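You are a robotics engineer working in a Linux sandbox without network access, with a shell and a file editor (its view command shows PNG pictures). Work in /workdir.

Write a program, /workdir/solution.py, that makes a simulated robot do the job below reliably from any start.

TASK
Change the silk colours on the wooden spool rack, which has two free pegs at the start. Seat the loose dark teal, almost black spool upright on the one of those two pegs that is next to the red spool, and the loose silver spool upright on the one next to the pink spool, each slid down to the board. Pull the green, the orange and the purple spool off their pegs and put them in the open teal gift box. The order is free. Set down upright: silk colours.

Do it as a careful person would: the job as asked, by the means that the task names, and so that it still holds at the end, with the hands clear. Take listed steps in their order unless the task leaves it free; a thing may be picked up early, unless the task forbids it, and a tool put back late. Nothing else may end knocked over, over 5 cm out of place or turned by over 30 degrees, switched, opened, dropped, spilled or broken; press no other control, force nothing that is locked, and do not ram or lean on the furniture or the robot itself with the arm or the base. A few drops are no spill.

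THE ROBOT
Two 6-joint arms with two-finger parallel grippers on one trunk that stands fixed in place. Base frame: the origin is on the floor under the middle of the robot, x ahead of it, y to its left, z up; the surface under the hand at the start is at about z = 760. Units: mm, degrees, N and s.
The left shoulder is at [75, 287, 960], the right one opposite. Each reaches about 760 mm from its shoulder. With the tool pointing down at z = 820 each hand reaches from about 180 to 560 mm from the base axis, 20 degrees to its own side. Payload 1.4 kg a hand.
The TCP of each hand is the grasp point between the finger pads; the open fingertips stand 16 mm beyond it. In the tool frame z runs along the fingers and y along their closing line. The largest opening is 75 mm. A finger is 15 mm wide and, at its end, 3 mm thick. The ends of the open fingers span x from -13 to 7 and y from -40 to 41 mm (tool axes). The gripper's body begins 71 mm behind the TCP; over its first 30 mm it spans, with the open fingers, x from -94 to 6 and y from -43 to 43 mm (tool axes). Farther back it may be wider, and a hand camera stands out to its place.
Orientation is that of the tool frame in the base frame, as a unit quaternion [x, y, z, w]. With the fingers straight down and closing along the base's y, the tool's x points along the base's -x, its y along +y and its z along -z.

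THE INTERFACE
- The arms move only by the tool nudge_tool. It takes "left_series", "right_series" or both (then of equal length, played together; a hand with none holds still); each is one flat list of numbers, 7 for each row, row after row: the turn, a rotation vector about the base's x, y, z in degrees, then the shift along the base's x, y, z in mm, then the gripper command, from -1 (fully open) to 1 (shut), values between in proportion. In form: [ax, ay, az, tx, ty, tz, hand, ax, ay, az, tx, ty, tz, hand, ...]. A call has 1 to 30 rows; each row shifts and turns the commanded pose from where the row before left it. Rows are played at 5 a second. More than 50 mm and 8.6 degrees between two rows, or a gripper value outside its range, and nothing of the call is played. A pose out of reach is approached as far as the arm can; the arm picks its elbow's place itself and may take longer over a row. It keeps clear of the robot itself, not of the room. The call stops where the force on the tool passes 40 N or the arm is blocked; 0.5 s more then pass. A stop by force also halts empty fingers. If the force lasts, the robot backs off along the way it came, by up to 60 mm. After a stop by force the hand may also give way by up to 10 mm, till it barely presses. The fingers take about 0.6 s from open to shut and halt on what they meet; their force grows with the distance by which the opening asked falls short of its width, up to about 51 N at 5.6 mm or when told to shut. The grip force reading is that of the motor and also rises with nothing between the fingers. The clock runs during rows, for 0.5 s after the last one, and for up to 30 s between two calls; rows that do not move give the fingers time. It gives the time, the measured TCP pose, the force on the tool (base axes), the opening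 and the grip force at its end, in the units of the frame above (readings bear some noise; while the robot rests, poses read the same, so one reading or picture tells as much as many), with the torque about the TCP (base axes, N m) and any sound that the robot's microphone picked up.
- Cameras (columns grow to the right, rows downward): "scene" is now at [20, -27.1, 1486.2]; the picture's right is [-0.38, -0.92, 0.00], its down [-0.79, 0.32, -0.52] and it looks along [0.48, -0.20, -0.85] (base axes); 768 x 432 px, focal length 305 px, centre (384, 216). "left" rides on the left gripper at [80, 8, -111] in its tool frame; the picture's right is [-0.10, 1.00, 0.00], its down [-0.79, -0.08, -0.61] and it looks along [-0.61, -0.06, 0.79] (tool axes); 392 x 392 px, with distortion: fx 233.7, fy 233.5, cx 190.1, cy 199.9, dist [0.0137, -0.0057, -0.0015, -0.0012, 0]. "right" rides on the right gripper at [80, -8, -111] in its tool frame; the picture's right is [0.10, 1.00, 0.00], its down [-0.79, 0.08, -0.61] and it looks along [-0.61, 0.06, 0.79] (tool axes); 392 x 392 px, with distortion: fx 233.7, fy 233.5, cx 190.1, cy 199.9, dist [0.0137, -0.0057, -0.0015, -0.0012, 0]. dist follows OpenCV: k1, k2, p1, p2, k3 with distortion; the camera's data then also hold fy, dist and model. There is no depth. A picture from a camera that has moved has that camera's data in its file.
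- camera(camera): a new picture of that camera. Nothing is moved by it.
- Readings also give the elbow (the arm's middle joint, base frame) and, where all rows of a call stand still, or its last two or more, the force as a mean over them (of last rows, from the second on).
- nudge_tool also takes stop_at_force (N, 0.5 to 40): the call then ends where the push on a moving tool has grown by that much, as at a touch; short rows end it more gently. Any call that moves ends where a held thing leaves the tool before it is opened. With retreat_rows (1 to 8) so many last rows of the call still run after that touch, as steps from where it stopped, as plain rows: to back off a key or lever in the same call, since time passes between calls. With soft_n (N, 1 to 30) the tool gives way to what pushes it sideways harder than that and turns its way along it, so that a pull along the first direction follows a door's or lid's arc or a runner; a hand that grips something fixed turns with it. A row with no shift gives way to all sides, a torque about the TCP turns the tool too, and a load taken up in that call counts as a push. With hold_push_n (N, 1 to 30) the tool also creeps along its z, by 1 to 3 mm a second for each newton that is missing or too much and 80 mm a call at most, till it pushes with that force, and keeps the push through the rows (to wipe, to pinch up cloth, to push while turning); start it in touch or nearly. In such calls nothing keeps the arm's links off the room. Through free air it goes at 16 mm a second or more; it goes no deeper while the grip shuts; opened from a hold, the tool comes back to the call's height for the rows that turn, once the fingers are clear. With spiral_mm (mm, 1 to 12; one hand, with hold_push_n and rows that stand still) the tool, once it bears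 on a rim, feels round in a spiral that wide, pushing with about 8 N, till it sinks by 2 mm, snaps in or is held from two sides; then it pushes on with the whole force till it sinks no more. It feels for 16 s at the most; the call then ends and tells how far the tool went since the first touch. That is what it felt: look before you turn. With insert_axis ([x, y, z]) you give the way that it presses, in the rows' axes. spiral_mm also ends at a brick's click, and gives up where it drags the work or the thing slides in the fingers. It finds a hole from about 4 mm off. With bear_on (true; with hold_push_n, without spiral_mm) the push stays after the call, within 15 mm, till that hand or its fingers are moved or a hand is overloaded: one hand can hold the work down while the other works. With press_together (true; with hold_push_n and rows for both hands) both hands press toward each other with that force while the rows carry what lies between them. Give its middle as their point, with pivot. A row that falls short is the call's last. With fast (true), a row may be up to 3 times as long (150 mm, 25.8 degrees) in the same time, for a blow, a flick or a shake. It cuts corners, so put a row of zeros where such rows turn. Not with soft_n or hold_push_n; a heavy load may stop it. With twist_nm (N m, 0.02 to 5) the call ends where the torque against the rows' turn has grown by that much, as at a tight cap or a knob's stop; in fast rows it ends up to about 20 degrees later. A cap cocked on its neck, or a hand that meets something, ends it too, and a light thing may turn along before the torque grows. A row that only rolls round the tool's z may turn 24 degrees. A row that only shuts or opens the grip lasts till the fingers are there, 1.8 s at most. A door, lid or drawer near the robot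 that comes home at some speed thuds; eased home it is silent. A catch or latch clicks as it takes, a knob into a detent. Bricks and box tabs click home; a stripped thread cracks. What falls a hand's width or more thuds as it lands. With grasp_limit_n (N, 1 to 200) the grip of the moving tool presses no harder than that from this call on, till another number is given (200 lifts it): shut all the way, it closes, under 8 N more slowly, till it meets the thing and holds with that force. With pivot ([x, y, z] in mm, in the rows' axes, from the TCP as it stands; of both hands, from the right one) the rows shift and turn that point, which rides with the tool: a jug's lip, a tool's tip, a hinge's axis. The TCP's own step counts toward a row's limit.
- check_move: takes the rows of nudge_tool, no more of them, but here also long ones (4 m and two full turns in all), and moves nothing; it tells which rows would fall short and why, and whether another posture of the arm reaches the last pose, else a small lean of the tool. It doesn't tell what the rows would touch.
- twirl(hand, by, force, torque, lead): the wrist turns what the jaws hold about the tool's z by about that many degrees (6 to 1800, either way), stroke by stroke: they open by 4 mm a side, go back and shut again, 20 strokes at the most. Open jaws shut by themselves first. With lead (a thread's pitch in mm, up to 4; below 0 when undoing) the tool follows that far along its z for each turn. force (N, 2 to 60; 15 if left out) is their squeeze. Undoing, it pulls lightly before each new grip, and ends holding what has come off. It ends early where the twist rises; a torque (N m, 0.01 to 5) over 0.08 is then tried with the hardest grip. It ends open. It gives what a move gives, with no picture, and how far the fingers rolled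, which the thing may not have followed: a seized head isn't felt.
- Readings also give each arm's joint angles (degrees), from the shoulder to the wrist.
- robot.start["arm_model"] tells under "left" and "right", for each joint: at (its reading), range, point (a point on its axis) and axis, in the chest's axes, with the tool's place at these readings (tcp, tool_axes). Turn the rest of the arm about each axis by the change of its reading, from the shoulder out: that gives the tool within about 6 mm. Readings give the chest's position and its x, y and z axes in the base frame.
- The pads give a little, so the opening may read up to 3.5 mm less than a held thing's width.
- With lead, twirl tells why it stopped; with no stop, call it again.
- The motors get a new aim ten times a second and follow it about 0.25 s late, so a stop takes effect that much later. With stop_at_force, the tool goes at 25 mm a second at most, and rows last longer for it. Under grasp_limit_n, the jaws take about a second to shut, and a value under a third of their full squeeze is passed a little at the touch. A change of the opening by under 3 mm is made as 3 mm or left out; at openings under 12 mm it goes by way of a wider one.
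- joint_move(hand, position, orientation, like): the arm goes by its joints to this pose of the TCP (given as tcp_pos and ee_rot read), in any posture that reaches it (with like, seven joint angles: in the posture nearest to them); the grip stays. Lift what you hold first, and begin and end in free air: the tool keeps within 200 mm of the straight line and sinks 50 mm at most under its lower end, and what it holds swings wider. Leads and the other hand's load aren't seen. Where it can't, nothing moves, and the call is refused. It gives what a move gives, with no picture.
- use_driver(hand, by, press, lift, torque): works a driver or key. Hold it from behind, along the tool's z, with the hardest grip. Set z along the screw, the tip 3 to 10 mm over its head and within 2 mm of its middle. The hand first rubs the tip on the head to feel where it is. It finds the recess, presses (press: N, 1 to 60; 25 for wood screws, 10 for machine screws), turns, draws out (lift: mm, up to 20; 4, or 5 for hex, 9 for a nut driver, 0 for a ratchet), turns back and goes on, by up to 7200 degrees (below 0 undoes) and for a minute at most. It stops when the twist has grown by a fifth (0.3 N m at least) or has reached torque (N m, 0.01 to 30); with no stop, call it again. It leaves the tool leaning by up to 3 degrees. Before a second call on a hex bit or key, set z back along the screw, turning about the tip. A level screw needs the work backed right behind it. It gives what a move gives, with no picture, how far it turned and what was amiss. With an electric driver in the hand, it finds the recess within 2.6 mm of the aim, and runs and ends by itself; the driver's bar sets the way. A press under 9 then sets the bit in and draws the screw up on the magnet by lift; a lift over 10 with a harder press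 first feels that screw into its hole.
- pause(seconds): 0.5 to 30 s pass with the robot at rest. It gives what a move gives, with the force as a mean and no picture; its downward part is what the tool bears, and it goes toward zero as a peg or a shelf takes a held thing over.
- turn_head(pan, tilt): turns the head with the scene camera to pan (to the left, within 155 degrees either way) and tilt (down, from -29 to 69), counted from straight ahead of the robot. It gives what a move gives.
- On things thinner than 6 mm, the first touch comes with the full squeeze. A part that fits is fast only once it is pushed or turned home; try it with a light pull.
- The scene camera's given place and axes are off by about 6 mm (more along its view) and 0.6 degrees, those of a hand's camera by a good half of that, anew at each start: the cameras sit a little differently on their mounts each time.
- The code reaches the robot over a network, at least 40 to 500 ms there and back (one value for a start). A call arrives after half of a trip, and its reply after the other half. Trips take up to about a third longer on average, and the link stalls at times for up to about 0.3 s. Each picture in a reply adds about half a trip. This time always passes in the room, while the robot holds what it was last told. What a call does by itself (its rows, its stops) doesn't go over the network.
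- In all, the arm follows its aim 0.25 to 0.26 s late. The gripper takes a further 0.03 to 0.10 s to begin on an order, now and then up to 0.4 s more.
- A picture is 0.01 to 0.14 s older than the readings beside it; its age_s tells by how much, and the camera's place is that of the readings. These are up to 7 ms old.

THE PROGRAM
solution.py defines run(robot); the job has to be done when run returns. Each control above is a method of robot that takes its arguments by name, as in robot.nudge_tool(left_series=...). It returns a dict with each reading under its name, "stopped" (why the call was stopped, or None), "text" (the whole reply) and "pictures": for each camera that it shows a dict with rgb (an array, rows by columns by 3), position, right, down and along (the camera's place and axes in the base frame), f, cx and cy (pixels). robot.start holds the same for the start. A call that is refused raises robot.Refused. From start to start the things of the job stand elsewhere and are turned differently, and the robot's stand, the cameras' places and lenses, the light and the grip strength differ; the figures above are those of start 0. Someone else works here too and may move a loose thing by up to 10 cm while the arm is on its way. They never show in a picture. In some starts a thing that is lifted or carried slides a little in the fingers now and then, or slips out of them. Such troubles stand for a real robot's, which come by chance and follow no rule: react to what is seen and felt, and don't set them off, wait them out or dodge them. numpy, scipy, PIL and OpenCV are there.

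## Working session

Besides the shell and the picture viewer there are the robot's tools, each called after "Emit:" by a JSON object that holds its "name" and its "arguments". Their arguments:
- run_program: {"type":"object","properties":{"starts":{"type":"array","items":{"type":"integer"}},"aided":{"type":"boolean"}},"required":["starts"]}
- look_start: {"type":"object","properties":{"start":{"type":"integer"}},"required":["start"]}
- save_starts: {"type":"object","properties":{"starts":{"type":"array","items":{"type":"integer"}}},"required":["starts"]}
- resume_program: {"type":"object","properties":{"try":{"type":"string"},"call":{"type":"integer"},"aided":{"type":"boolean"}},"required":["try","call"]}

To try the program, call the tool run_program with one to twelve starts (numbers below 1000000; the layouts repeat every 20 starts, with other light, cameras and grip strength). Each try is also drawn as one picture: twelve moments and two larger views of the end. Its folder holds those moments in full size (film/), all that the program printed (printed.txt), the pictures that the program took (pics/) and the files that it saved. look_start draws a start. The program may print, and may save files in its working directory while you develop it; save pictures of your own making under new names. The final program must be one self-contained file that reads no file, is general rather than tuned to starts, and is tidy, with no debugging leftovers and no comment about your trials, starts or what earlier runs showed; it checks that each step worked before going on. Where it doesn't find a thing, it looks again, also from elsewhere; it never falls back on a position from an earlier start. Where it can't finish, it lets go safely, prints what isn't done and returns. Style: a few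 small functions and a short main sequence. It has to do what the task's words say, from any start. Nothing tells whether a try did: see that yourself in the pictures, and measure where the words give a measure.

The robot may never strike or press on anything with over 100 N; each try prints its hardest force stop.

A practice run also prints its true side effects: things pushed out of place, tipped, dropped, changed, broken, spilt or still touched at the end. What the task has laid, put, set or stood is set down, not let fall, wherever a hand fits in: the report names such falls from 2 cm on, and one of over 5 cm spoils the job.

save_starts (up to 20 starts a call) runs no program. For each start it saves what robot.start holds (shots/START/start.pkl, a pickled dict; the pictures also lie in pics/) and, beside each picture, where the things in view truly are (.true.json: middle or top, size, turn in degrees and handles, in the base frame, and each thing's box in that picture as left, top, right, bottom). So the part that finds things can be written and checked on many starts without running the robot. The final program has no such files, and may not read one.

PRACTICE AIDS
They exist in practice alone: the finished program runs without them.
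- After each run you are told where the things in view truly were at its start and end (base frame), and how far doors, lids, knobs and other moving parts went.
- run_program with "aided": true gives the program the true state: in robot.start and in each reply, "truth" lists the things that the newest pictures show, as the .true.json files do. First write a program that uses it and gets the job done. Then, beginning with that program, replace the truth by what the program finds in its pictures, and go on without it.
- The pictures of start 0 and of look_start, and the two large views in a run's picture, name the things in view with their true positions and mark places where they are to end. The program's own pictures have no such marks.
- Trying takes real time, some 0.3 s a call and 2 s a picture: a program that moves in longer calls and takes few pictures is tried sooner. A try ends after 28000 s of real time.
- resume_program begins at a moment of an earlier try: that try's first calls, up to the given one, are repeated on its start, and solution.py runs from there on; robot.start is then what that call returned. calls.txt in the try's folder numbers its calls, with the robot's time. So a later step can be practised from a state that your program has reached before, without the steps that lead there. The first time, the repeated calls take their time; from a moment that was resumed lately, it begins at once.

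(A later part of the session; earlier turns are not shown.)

View /workdir/v/a1.png

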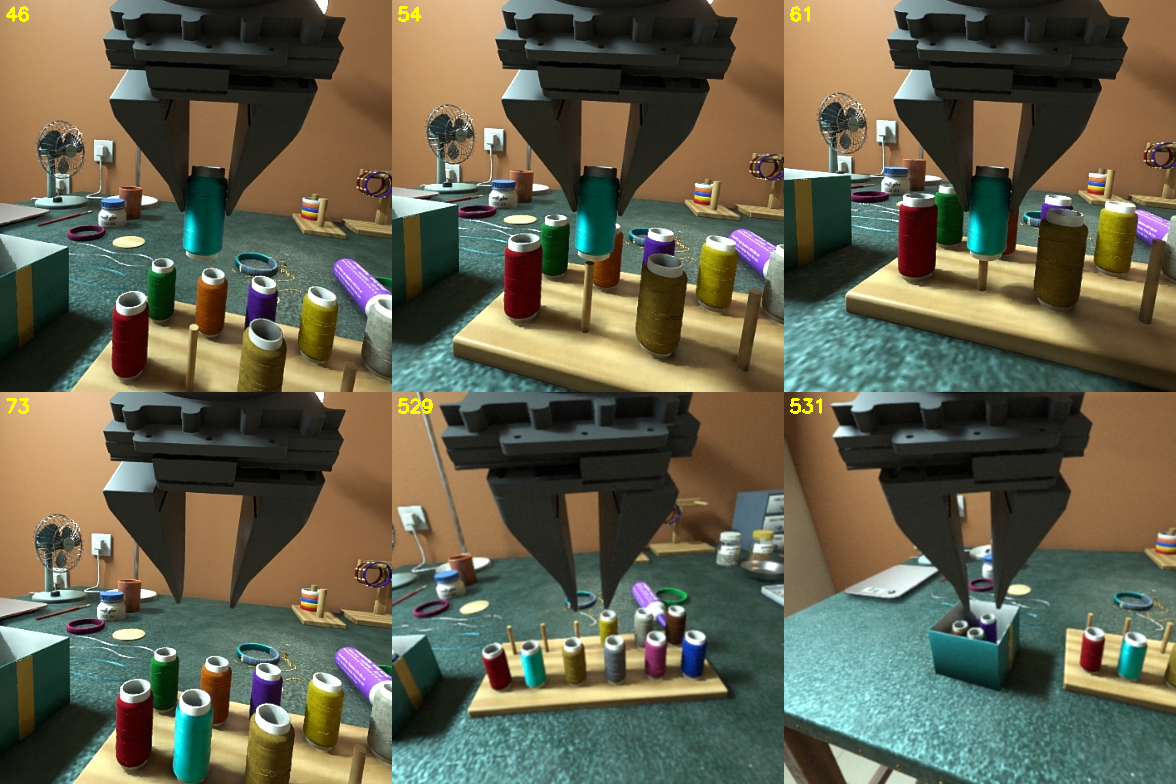

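View /workdir/v/a2.png

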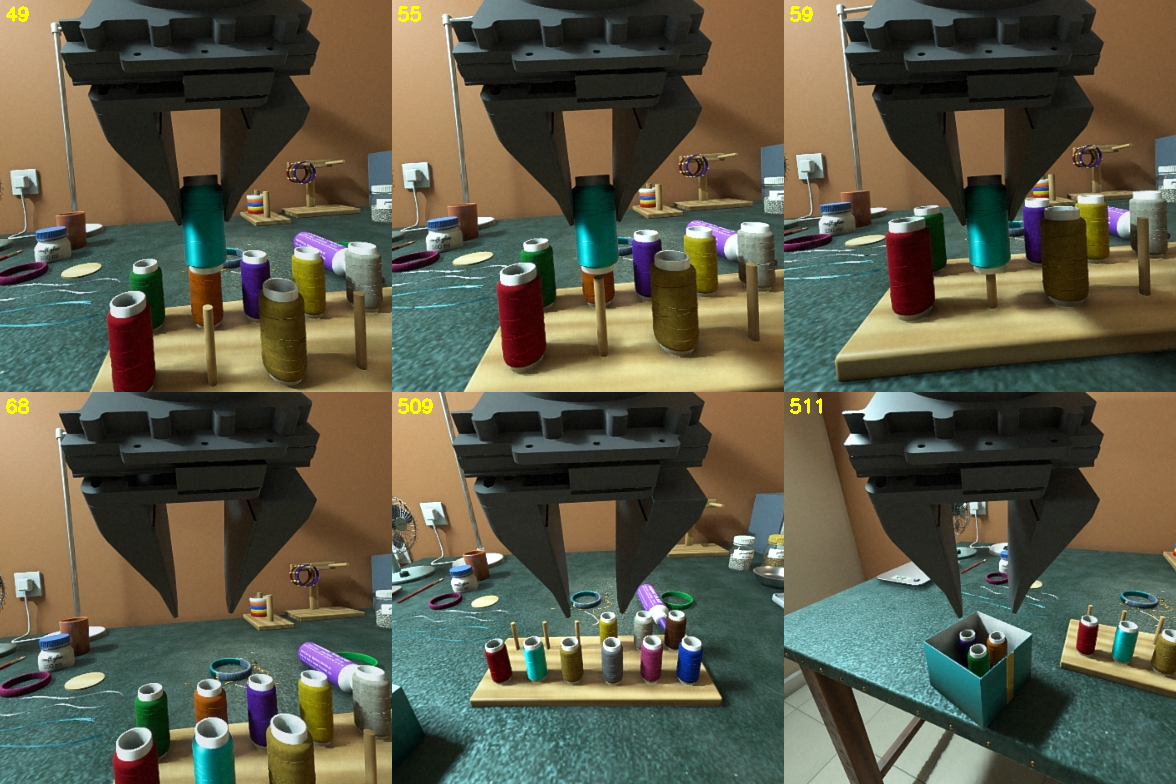

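Emit:
{"name": "run_program", "arguments": {"starts": [14400,15502,16605,17708,18811,19913,21014,22117]}}

```text
start 14400: the program ran to its end; ended at 545 s after 317 calls; force stops 0; side effects: none; picture: runs/029_start14400/film.png
truly, at the start (base frame, mm): spare silk spool middle [424.0, -12.0, 788.0], turned -22.0 degrees; second front peg top [494.0, -84.0, 774.0], turned -135.0 degrees; spare silk spool middle [330.0, -61.0, 788.0], turned 162.0 degrees; fourth front peg top [426.0, -152.0, 774.0], turned -135.0 degrees; silk thread spool middle [505.0, -162.0, 802.0], turned -119.0 degrees; gift box middle [623.0, 47.0, 796.0], turned -36.0 degrees; silk thread spool middle [573.0, -94.0, 802.0], turned 147.0 degrees; silk thread spool middle [535.0, -129.0, 802.0], turned -166.0 degrees; silk thread spool middle [358.0, -218.0, 802.0], turned 100.0 degrees; silk thread spool middle [392.0, -189.0, 802.0], turned 53.0 degrees; silk thread spool middle [402.0, -264.0, 802.0], turned 22.0 degrees; silk thread spool middle [435.0, -231.0, 802.0], turned -25.0 degrees; silk thread spool middle [470.0, -194.0, 802.0], turned -72.0 degrees; silk thread spool middle [462.0, -118.0, 802.0], turned -41.0 degrees; glue cap middle [437.0, -297.0, 779.0], turned 49.0 degrees; spool rack middle [465.0, -157.0, 791.0], turned -135.0 degrees
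truly, at the end (base frame, mm): spare silk spool middle [493.0, -85.0, 802.0], turned -33.0 degrees; second front peg top [494.0, -84.0, 774.0], turned -135.0 degrees; spare silk spool middle [425.0, -151.0, 802.0], turned 144.0 degrees; fourth front peg top [426.0, -152.0, 774.0], turned -135.0 degrees; silk thread spool middle [659.0, 45.0, 791.0], turned -97.0 degrees; gift box middle [624.0, 46.0, 796.0], turned -35.0 degrees; silk thread spool middle [623.0, 56.0, 791.0], turned 147.0 degrees; silk thread spool middle [629.0, 17.0, 791.0], turned -171.0 degrees; round stone middle [277.0, -531.0, 765.0], turned -10.0 degrees; oval stone middle [221.0, -564.0, 765.0], turned -128.0 degrees; oval stone middle [241.0, -565.0, 765.0], turned -56.0 degrees; round stone middle [264.0, -559.0, 765.0], turned 12.0 degrees; stone tray middle [255.0, -573.0, 767.0], turned -135.0 degrees; oval stone middle [247.0, -582.0, 765.0], turned -125.0 degrees; oval stone middle [301.0, -556.0, 765.0], turned -102.0 degrees; round stone middle [261.0, -583.0, 765.0], turned 25.0 degrees
All five spools are in their places.

start 15502: the program ran to its end; ended at 706 s after 425 calls; force stops 0; side effects: none; picture: runs/029_start15502/film.png
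truly, at the start (base frame, mm): spare silk spool middle [454.0, 44.0, 788.0], turned 43.0 degrees; second front peg top [494.0, -84.0, 774.0], turned -135.0 degrees; spare silk spool middle [371.0, -97.0, 788.0], turned -128.0 degrees; fourth front peg top [426.0, -152.0, 774.0], turned -135.0 degrees; silk thread spool middle [505.0, -162.0, 802.0], turned -119.0 degrees; gift box middle [682.0, 104.0, 796.0], turned -84.0 degrees; silk thread spool middle [573.0, -94.0, 802.0], turned 147.0 degrees; silk thread spool middle [535.0, -129.0, 802.0], turned -166.0 degrees; silk thread spool middle [358.0, -218.0, 802.0], turned 100.0 degrees; silk thread spool middle [392.0, -189.0, 802.0], turned 53.0 degrees; silk thread spool middle [402.0, -264.0, 802.0], turned 22.0 degrees; silk thread spool middle [435.0, -231.0, 802.0], turned -25.0 degrees; silk thread spool middle [462.0, -118.0, 802.0], turned -41.0 degrees; silk thread spool middle [470.0, -194.0, 802.0], turned -72.0 degrees; spool rack middle [465.0, -157.0, 791.0], turned -135.0 degrees; glue cap middle [437.0, -297.0, 779.0], turned 49.0 degrees
truly, at the end (base frame, mm): spare silk spool middle [494.0, -85.0, 802.0], turned 27.0 degrees; second front peg top [494.0, -84.0, 774.0], turned -135.0 degrees; spare silk spool middle [423.0, -153.0, 802.0], turned -148.0 degrees; fourth front peg top [426.0, -152.0, 774.0], turned -135.0 degrees; silk thread spool middle [690.0, 92.0, 791.0], turned -90.0 degrees; gift box middle [668.0, 107.0, 796.0], turned -84.0 degrees; silk thread spool middle [664.0, 104.0, 791.0], turned -172.0 degrees; silk thread spool middle [685.0, 131.0, 791.0], turned -122.0 degrees; round stone middle [277.0, -531.0, 765.0], turned -10.0 degrees; oval stone middle [221.0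, -564.0, 765.0], turned -128.0 degrees; oval stone middle [241.0, -565.0, 765.0], turned -56.0 degrees; round stone middle [264.0, -559.0, 765.0], turned 12.0 degrees; stone tray middle [255.0, -573.0, 767.0], turned -135.0 degrees; oval stone middle [247.0, -582.0, 765.0], turned -125.0 degrees; oval stone middle [301.0, -556.0, 765.0], turned -102.0 degrees; round stone middle [261.0, -583.0, 765.0], turned 25.0 degrees
truly, parts that move: kitchen scale tare button slides from 0 (shut) to 2 (open) mm: -0 at the start, -0 to -0 on the way, -0 at the end
All five spools are in their places.

start 16605: the program ran to its end; ended at 541 s after 315 calls; force stops 0; side effects: none; picture: runs/029_start16605/film.png
truly, at the start (base frame, mm): spare silk spool middle [471.0, -23.0, 788.0], turned 54.0 degrees; second front peg top [494.0, -84.0, 774.0], turned -135.0 degrees; spare silk spool middle [374.0, -88.0, 788.0], turned -66.0 degrees; fourth front peg top [426.0, -152.0, 774.0], turned -135.0 degrees; silk thread spool middle [505.0, -162.0, 802.0], turned -119.0 degrees; gift box middle [562.0, 115.0, 796.0], turned 132.0 degrees; silk thread spool middle [573.0, -94.0, 802.0], turned 147.0 degrees; silk thread spool middle [535.0, -129.0, 802.0], turned -166.0 degrees; silk thread spool middle [358.0, -218.0, 802.0], turned 100.0 degrees; silk thread spool middle [392.0, -189.0, 802.0], turned 53.0 degrees; silk thread spool middle [402.0, -264.0, 802.0], turned 22.0 degrees; silk thread spool middle [435.0, -231.0, 802.0], turned -25.0 degrees; silk thread spool middle [462.0, -118.0, 802.0], turned -41.0 degrees; silk thread spool middle [470.0, -194.0, 802.0], turned -72.0 degrees; spool rack middle [465.0, -157.0, 791.0],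 turned -135.0 degrees; glue cap middle [437.0, -297.0, 779.0], turned 49.0 degrees
truly, at the end (base frame, mm): spare silk spool middle [492.0, -84.0, 802.0], turned 47.0 degrees; second front peg top [494.0, -84.0, 774.0], turned -135.0 degrees; spare silk spool middle [427.0, -151.0, 802.0], turned -78.0 degrees; fourth front peg top [426.0, -152.0, 774.0], turned -135.0 degrees; silk thread spool middle [598.0, 106.0, 791.0], turned -126.0 degrees; gift box middle [562.0, 115.0, 796.0], turned 132.0 degrees; silk thread spool middle [567.0, 147.0, 791.0], turned 161.0 degrees; silk thread spool middle [560.0, 88.0, 791.0], turned 167.0 degrees; round stone middle [277.0, -531.0, 765.0], turned -10.0 degrees; oval stone middle [221.0, -564.0, 765.0], turned -128.0 degrees; oval stone middle [241.0, -565.0, 765.0], turned -56.0 degrees; round stone middle [264.0, -559.0, 765.0], turned 12.0 degrees; stone tray middle [255.0, -573.0, 767.0], turned -135.0 degrees; oval stone middle [247.0, -582.0, 765.0], turned -125.0 degrees; oval stone middle [301.0, -556.0, 765.0], turned -102.0 degrees; round stone middle [261.0, -583.0, 765.0], turned 25.0 degrees
All five spools are in their places.

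start 17708: the program ran to its end; ended at 532 s after 303 calls; force stops 0; side effects: none; picture: runs/029_start17708/film.png
truly, at the start (base frame, mm): spare silk spool middle [406.0, 58.0, 788.0], turned -72.0 degrees; second front peg top [494.0, -13.0, 774.0], turned -135.0 degrees; spare silk spool middle [336.0, -1.0, 788.0], turned -118.0 degrees; fourth front peg top [426.0, -81.0, 774.0], turned -135.0 degrees; silk thread spool middle [505.0, -91.0, 802.0], turned -119.0 degrees; gift box middle [627.0, 175.0, 796.0], turned 145.0 degrees; silk thread spool middle [573.0, -24.0, 802.0], turned 147.0 degrees; silk thread spool middle [535.0, -58.0, 802.0], turned -166.0 degrees; silk thread spool middle [358.0, -147.0, 802.0], turned 100.0 degrees; silk thread spool middle [392.0, -118.0, 802.0], turned 53.0 degrees; silk thread spool middle [402.0, -193.0, 802.0], turned 22.0 degrees; silk thread spool middle [435.0, -161.0, 802.0], turned -25.0 degrees; silk thread spool middle [470.0, -124.0, 802.0], turned -72.0 degrees; glue cap middle [437.0, -226.0, 779.0], turned 49.0 degrees; silk thread spool middle [462.0, -48.0, 802.0], turned -41.0 degrees; spool rack middle [465.0, -86.0, 791.0], turned -135.0 degrees
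truly, at the end (base frame, mm): spare silk spool middle [494.0, -14.0, 802.0], turned -86.0 degrees; second front peg top [494.0, -13.0, 774.0], turned -135.0 degrees; spare silk spool middle [426.0, -82.0, 802.0], turned -134.0 degrees; fourth front peg top [426.0, -81.0, 774.0], turned -135.0 degrees; silk thread spool middle [644.0, 150.0, 791.0], turned -116.0 degrees; gift box middle [628.0, 175.0, 796.0], turned 145.0 degrees; silk thread spool middle [614.0, 159.0, 791.0], turned 131.0 degrees; silk thread spool middle [639.0, 191.0, 791.0], turned -165.0 degrees; oval stone middle [221.0, -494.0, 765.0], turned -128.0 degrees; oval stone middle [241.0, -495.0, 765.0], turned -56.0 degrees; round stone middle [277.0, -461.0, 765.0], turned -10.0 degrees; round stone middle [272.0, -474.0, 765.0], turned -59.0 degrees; round stone middle [264.0, -489.0, 765.0], turned 12.0 degrees; oval stone middle [247.0, -512.0, 765.0], turned -125.0 degrees; stone tray middle [255.0, -502.0, 767.0], turned -135.0 degrees; round stone middle [261.0, -513.0, 765.0], turned 25.0 degrees
truly, parts that move: kitchen scale tare button slides from 0 (shut) to 2 (open) mm: -0 at the start, -0 to -0 on the way, -0 at the end
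All five spools are in their places.

start 18811: the program ran to its end; ended at 556 s after 301 calls; force stops 0; side effects: none; picture: runs/029_start18811/film.png
truly, at the start (base frame, mm): spare silk spool middle [408.0, -6.0, 788.0], turned 166.0 degrees; second front peg top [494.0, -84.0, 774.0], turned -135.0 degrees; spare silk spool middle [336.0, -149.0, 788.0], turned -105.0 degrees; fourth front peg top [426.0, -152.0, 774.0], turned -135.0 degrees; silk thread spool middle [505.0, -162.0, 802.0], turned -119.0 degrees; gift box middle [564.0, 65.0, 796.0], turned -140.0 degrees; silk thread spool middle [573.0, -94.0, 802.0], turned 147.0 degrees; silk thread spool middle [535.0, -129.0, 802.0], turned -166.0 degrees; silk thread spool middle [358.0, -218.0, 802.0], turned 100.0 degrees; silk thread spool middle [392.0, -189.0, 802.0], turned 53.0 degrees; silk thread spool middle [402.0, -264.0, 802.0], turned 22.0 degrees; silk thread spool middle [435.0, -231.0, 802.0], turned -25.0 degrees; silk thread spool middle [462.0, -118.0, 802.0], turned -41.0 degrees; silk thread spool middle [470.0, -194.0, 802.0], turned -72.0 degrees; glue cap middle [437.0, -297.0, 779.0], turned 49.0 degrees; spool rack middle [465.0, -157.0, 791.0], turned -135.0 degrees
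truly, at the end (base frame, mm): spare silk spool middle [493.0, -84.0, 802.0], turned 151.0 degrees; second front peg top [494.0, -84.0, 774.0], turned -135.0 degrees; spare silk spool middle [427.0, -150.0, 802.0], turned -112.0 degrees; fourth front peg top [426.0, -152.0, 774.0], turned -135.0 degrees; silk thread spool middle [566.0, 35.0, 791.0], turned -161.0 degrees; gift box middle [564.0, 65.0, 796.0], turned -140.0 degrees; silk thread spool middle [562.0, 71.0, 791.0], turned 134.0 degrees; silk thread spool middle [599.0, 70.0, 791.0], turned -101.0 degrees; round stone middle [277.0, -531.0, 765.0], turned -10.0 degrees; oval stone middle [221.0, -564.0, 765.0], turned -128.0 degrees; oval stone middle [241.0, -565.0, 765.0], turned -56.0 degrees; stone tray middle [255.0, -573.0, 767.0], turned -135.0 degrees; oval stone middle [247.0, -582.0, 765.0], turned -125.0 degrees; oval stone middle [301.0, -556.0, 765.0], turned -102.0 degrees; round stone middle [261.0, -583.0, 765.0], turned 25.0 degrees; silk thread spool middle [402.0, -264.0, 802.0], turned 22.0 degrees
All five spools are in their places.

start 19913: the program ran to its end; ended at 599 s after 315 calls; force stops 0; side effects: none; picture: runs/029_start19913/film.png
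truly, at the start (base frame, mm): spare silk spool middle [470.0, 74.0, 788.0], turned -152.0 degrees; second front peg top [564.0, -13.0, 774.0], turned -135.0 degrees; spare silk spool middle [383.0, -71.0, 788.0], turned -66.0 degrees; fourth front peg top [497.0, -81.0, 774.0], turned -135.0 degrees; silk thread spool middle [575.0, -91.0, 802.0], turned -119.0 degrees; gift box middle [603.0, 169.0, 796.0], turned -124.0 degrees; silk thread spool middle [644.0, -24.0, 802.0], turned 147.0 degrees; silk thread spool middle [606.0, -58.0, 802.0], turned -166.0 degrees; silk thread spool middle [428.0, -147.0, 802.0], turned 100.0 degrees; silk thread spool middle [462.0, -118.0, 802.0], turned 53.0 degrees; silk thread spool middle [473.0, -193.0, 802.0], turned 22.0 degrees; silk thread spool middle [505.0, -161.0, 802.0], turned -25.0 degrees; silk thread spool middle [541.0, -124.0, 802.0], turned -72.0 degrees; silk thread spool middle [533.0, -48.0, 802.0], turned -41.0 degrees; spool rack middle [535.0, -86.0, 791.0], turned -135.0 degrees; round stone middle [348.0, -461.0, 765.0], turned -10.0 degrees
truly, at the end (base frame, mm): spare silk spool middle [566.0, -13.0, 802.0], turned -153.0 degrees; second front peg top [564.0, -13.0, 774.0], turned -135.0 degrees; spare silk spool middle [497.0, -81.0, 802.0], turned -74.0 degrees; fourth front peg top [497.0, -81.0, 774.0], turned -135.0 degrees; silk thread spool middle [640.0, 170.0, 791.0], turned -97.0 degrees; gift box middle [604.0, 169.0, 796.0], turned -124.0 degrees; silk thread spool middle [611.0, 171.0, 791.0], turned 139.0 degrees; silk thread spool middle [614.0, 139.0, 791.0], turned 166.0 degrees; oval stone middle [292.0, -494.0, 765.0], turned -128.0 degrees; oval stone middle [312.0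, -495.0, 765.0], turned -56.0 degrees; oval stone middle [318.0, -512.0, 765.0], turned -125.0 degrees; round stone middle [335.0, -489.0, 765.0], turned 12.0 degrees; round stone middle [342.0, -474.0, 765.0], turned -59.0 degrees; stone tray middle [325.0, -502.0, 767.0], turned -135.0 degrees; round stone middle [331.0, -513.0, 765.0], turned 25.0 degrees; oval stone middle [356.0, -498.0, 765.0], turned -12.0 degrees
All five spools are in their places.

start 21014: the program ran to its end; ended at 563 s after 343 calls; force stops 0; side effects: none; picture: runs/029_start21014/film.png
truly, at the start (base frame, mm): spare silk spool middle [443.0, 103.0, 788.0], turned -47.0 degrees; second front peg top [529.0, 22.0, 774.0], turned -135.0 degrees; spare silk spool middle [345.0, -23.0, 788.0], turned 71.0 degrees; fourth front peg top [461.0, -46.0, 774.0], turned -135.0 degrees; silk thread spool middle [540.0, -56.0, 802.0], turned -119.0 degrees; gift box middle [655.0, 163.0, 796.0], turned -97.0 degrees; silk thread spool middle [609.0, 12.0, 802.0], turned 147.0 degrees; silk thread spool middle [571.0, -23.0, 802.0], turned -166.0 degrees; silk thread spool middle [393.0, -112.0, 802.0], turned 100.0 degrees; silk thread spool middle [437.0, -158.0, 802.0], turned 22.0 degrees; silk thread spool middle [427.0, -83.0, 802.0], turned 53.0 degrees; silk thread spool middle [470.0, -125.0, 802.0], turned -25.0 degrees; glue cap middle [473.0, -191.0, 779.0], turned 49.0 degrees; silk thread spool middle [506.0, -88.0, 802.0], turned -72.0 degrees; silk thread spool middle [498.0, -12.0, 802.0], turned -41.0 degrees; spool rack middle [500.0, -51.0, 791.0], turned -135.0 degrees
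truly, at the end (base frame, mm): spare silk spool middle [528.0, 23.0, 802.0], turned -62.0 degrees; second front peg top [529.0, 22.0, 774.0], turned -135.0 degrees; spare silk spool middle [460.0, -48.0, 802.0], turned 79.0 degrees; fourth front peg top [461.0, -46.0, 774.0], turned -135.0 degrees; silk thread spool middle [684.0, 145.0, 791.0], turned -96.0 degrees; gift box middle [656.0, 165.0, 796.0], turned -97.0 degrees; silk thread spool middle [647.0, 149.0, 791.0], turned 151.0 degrees; silk thread spool middle [665.0, 183.0, 791.0], turned -113.0 degrees; oval stone middle [257.0, -458.0, 765.0], turned -128.0 degrees; oval stone middle [277.0, -459.0, 765.0], turned -56.0 degrees; oval stone middle [282.0, -476.0, 765.0], turned -125.0 degrees; round stone middle [300.0, -453.0, 765.0], turned 12.0 degrees; stone tray middle [290.0, -467.0, 767.0], turned -135.0 degrees; round stone middle [307.0, -439.0, 765.0], turned -59.0 degrees; round stone middle [312.0, -425.0, 765.0], turned -10.0 degrees; round stone middle [296.0, -477.0, 765.0], turned 25.0 degrees
truly, parts that move: glue gun trigger turns from 0 (shut) to 22 (open) degrees: -0 at the start, -0 to -0 on the way, -0 at the end; glue gun switch slides from 0 (shut) to 8 (open) mm: 0 at the start, 0 to 0 on the way, 0 at the end
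All five spools are in their places.

start 22117: the program ran to its end; ended at 573 s after 369 calls; force stops 0; side effects: none; picture: runs/029_start22117/film.png
truly, at the start (base frame, mm): spare silk spool middle [518.0, 54.0, 788.0], turned 72.0 degrees; second front peg top [529.0, -49.0, 774.0], turned -135.0 degrees; spare silk spool middle [344.0, -33.0, 788.0], turned 17.0 degrees; fourth front peg top [461.0, -117.0, 774.0], turned -135.0 degrees; silk thread spool middle [540.0, -127.0, 802.0], turned -119.0 degrees; gift box middle [651.0, 152.0, 796.0], turned 149.0 degrees; silk thread spool middle [609.0, -59.0, 802.0], turned 147.0 degrees; silk thread spool middle [571.0, -93.0, 802.0], turned -166.0 degrees; silk thread spool middle [393.0, -183.0, 802.0], turned 100.0 degrees; silk thread spool middle [427.0, -153.0, 802.0], turned 53.0 degrees; silk thread spool middle [437.0, -228.0, 802.0], turned 22.0 degrees; silk thread spool middle [470.0, -196.0, 802.0], turned -25.0 degrees; silk thread spool middle [498.0, -83.0, 802.0], turned -41.0 degrees; silk thread spool middle [506.0, -159.0, 802.0], turned -72.0 degrees; spool rack middle [500.0, -122.0, 791.0], turned -135.0 degrees; silk thread spool middle [564.0, -16.0, 802.0], turned -135.0 degrees
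truly, at the end (base frame, mm): spare silk spool middle [530.0, -50.0, 802.0], turned 86.0 degrees; second front peg top [529.0, -49.0, 774.0], turned -135.0 degrees; spare silk spool middle [460.0, -116.0, 802.0], turned -1.0 degrees; fourth front peg top [461.0, -117.0, 774.0], turned -135.0 degrees; silk thread spool middle [662.0, 169.0, 791.0], turned -79.0 degrees; gift box middle [626.0, 162.0, 796.0], turned 149.0 degrees; silk thread spool middle [628.0, 160.0, 791.0], turned 154.0 degrees; silk thread spool middle [641.0, 130.0, 791.0], turned 177.0 degrees; oval stone middle [257.0, -529.0, 765.0], turned -128.0 degrees; oval stone middle [277.0, -530.0, 765.0], turned -56.0 degrees; round stone middle [312.0, -496.0, 765.0], turned -10.0 degrees; round stone middle [307.0, -509.0, 765.0], turned -59.0 degrees; round stone middle [300.0, -524.0, 765.0], turned 12.0 degrees; oval stone middle [282.0, -547.0, 765.0], turned -125.0 degrees; stone tray middle [290.0, -537.0, 767.0], turned -135.0 degrees; round stone middle [296.0, -548.0, 765.0], turned 25.0 degrees
truly, parts that move: glue gun trigger turns from 0 (shut) to 22 (open) degrees: -0 at the start, -0 to -0 on the way, -0 at the end; kitchen scale tare button slides from 0 (shut) to 2 (open) mm: -0 at the start, -0 to -0 on the way, -0 at the end
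All five spools are in their places.
```

```bash
cd /workdir && cmp solution.py /tmp/final_028.py && cmp solution.py runs/029_start22117/solution.py && echo "tested file is the final file"; cat runs/028_*/printed.txt runs/029_*/printed.txt | sort | uniq -c; python3 - <<'E'
import glob,os,cv2,numpy as np,subprocess
ims=[]
for d in sorted(glob.glob('runs/028_*')+glob.glob('runs/029_*')):
    f=sorted([f for f in glob.glob(d+'/pics/*.png') if 'scene' not in f],key=lambda f:int(os.path.basename(f).split('_')[0]))[-1]
    im=cv2.imread(f)[::-1,::-1][170:360,106:392]; im=cv2.resize(im,(286,190)); cv2.putText(im,d.split('start')[1],(3,14),0,.5,(0,255,255),1); ims.append(im)
cv2.imwrite('v/ends.png',np.vstack([np.hstack(ims[k:k+4]) for k in range(0,20,4)]))
E
```

```text
tested file is the final file
     20 All five spools are in their places.
      1 Starting afresh, since a place is out of the left arm's reach
```

View /workdir/v/ends.png

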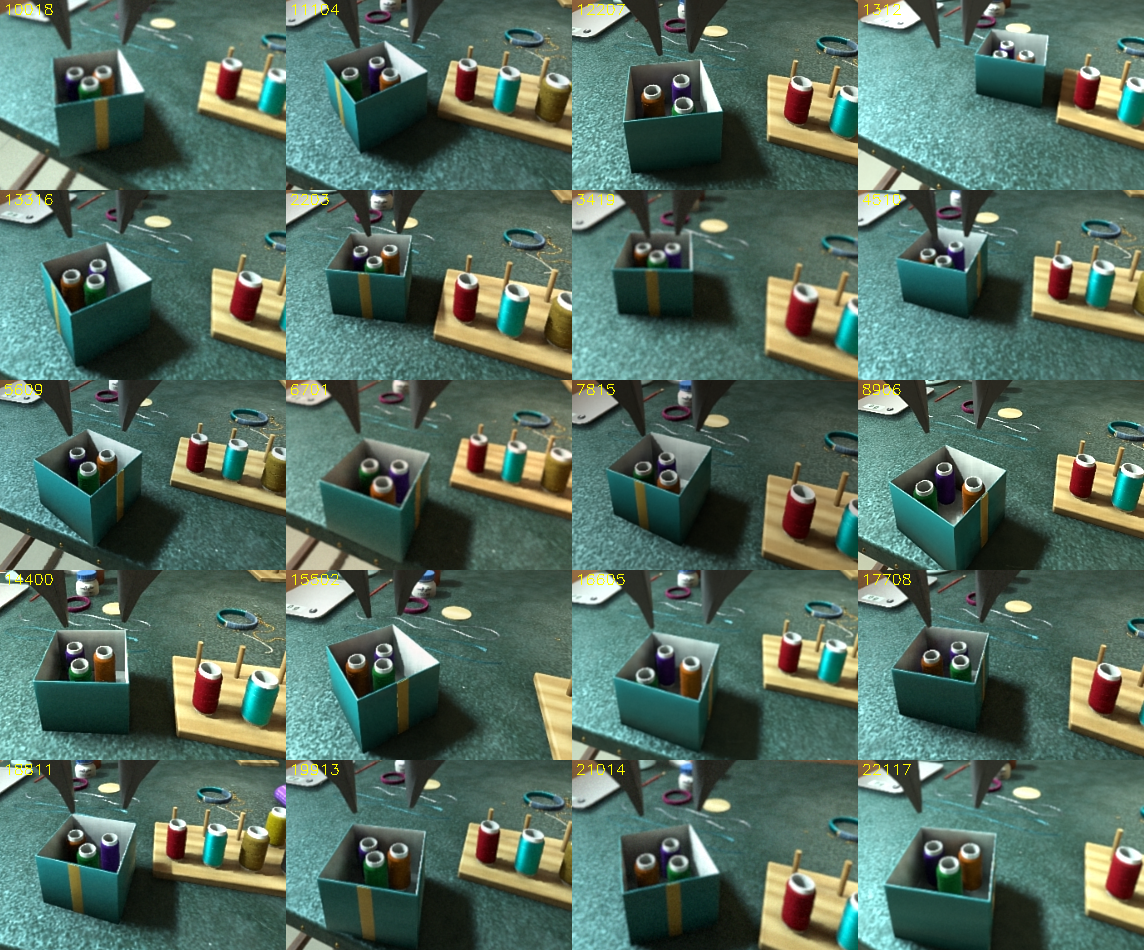

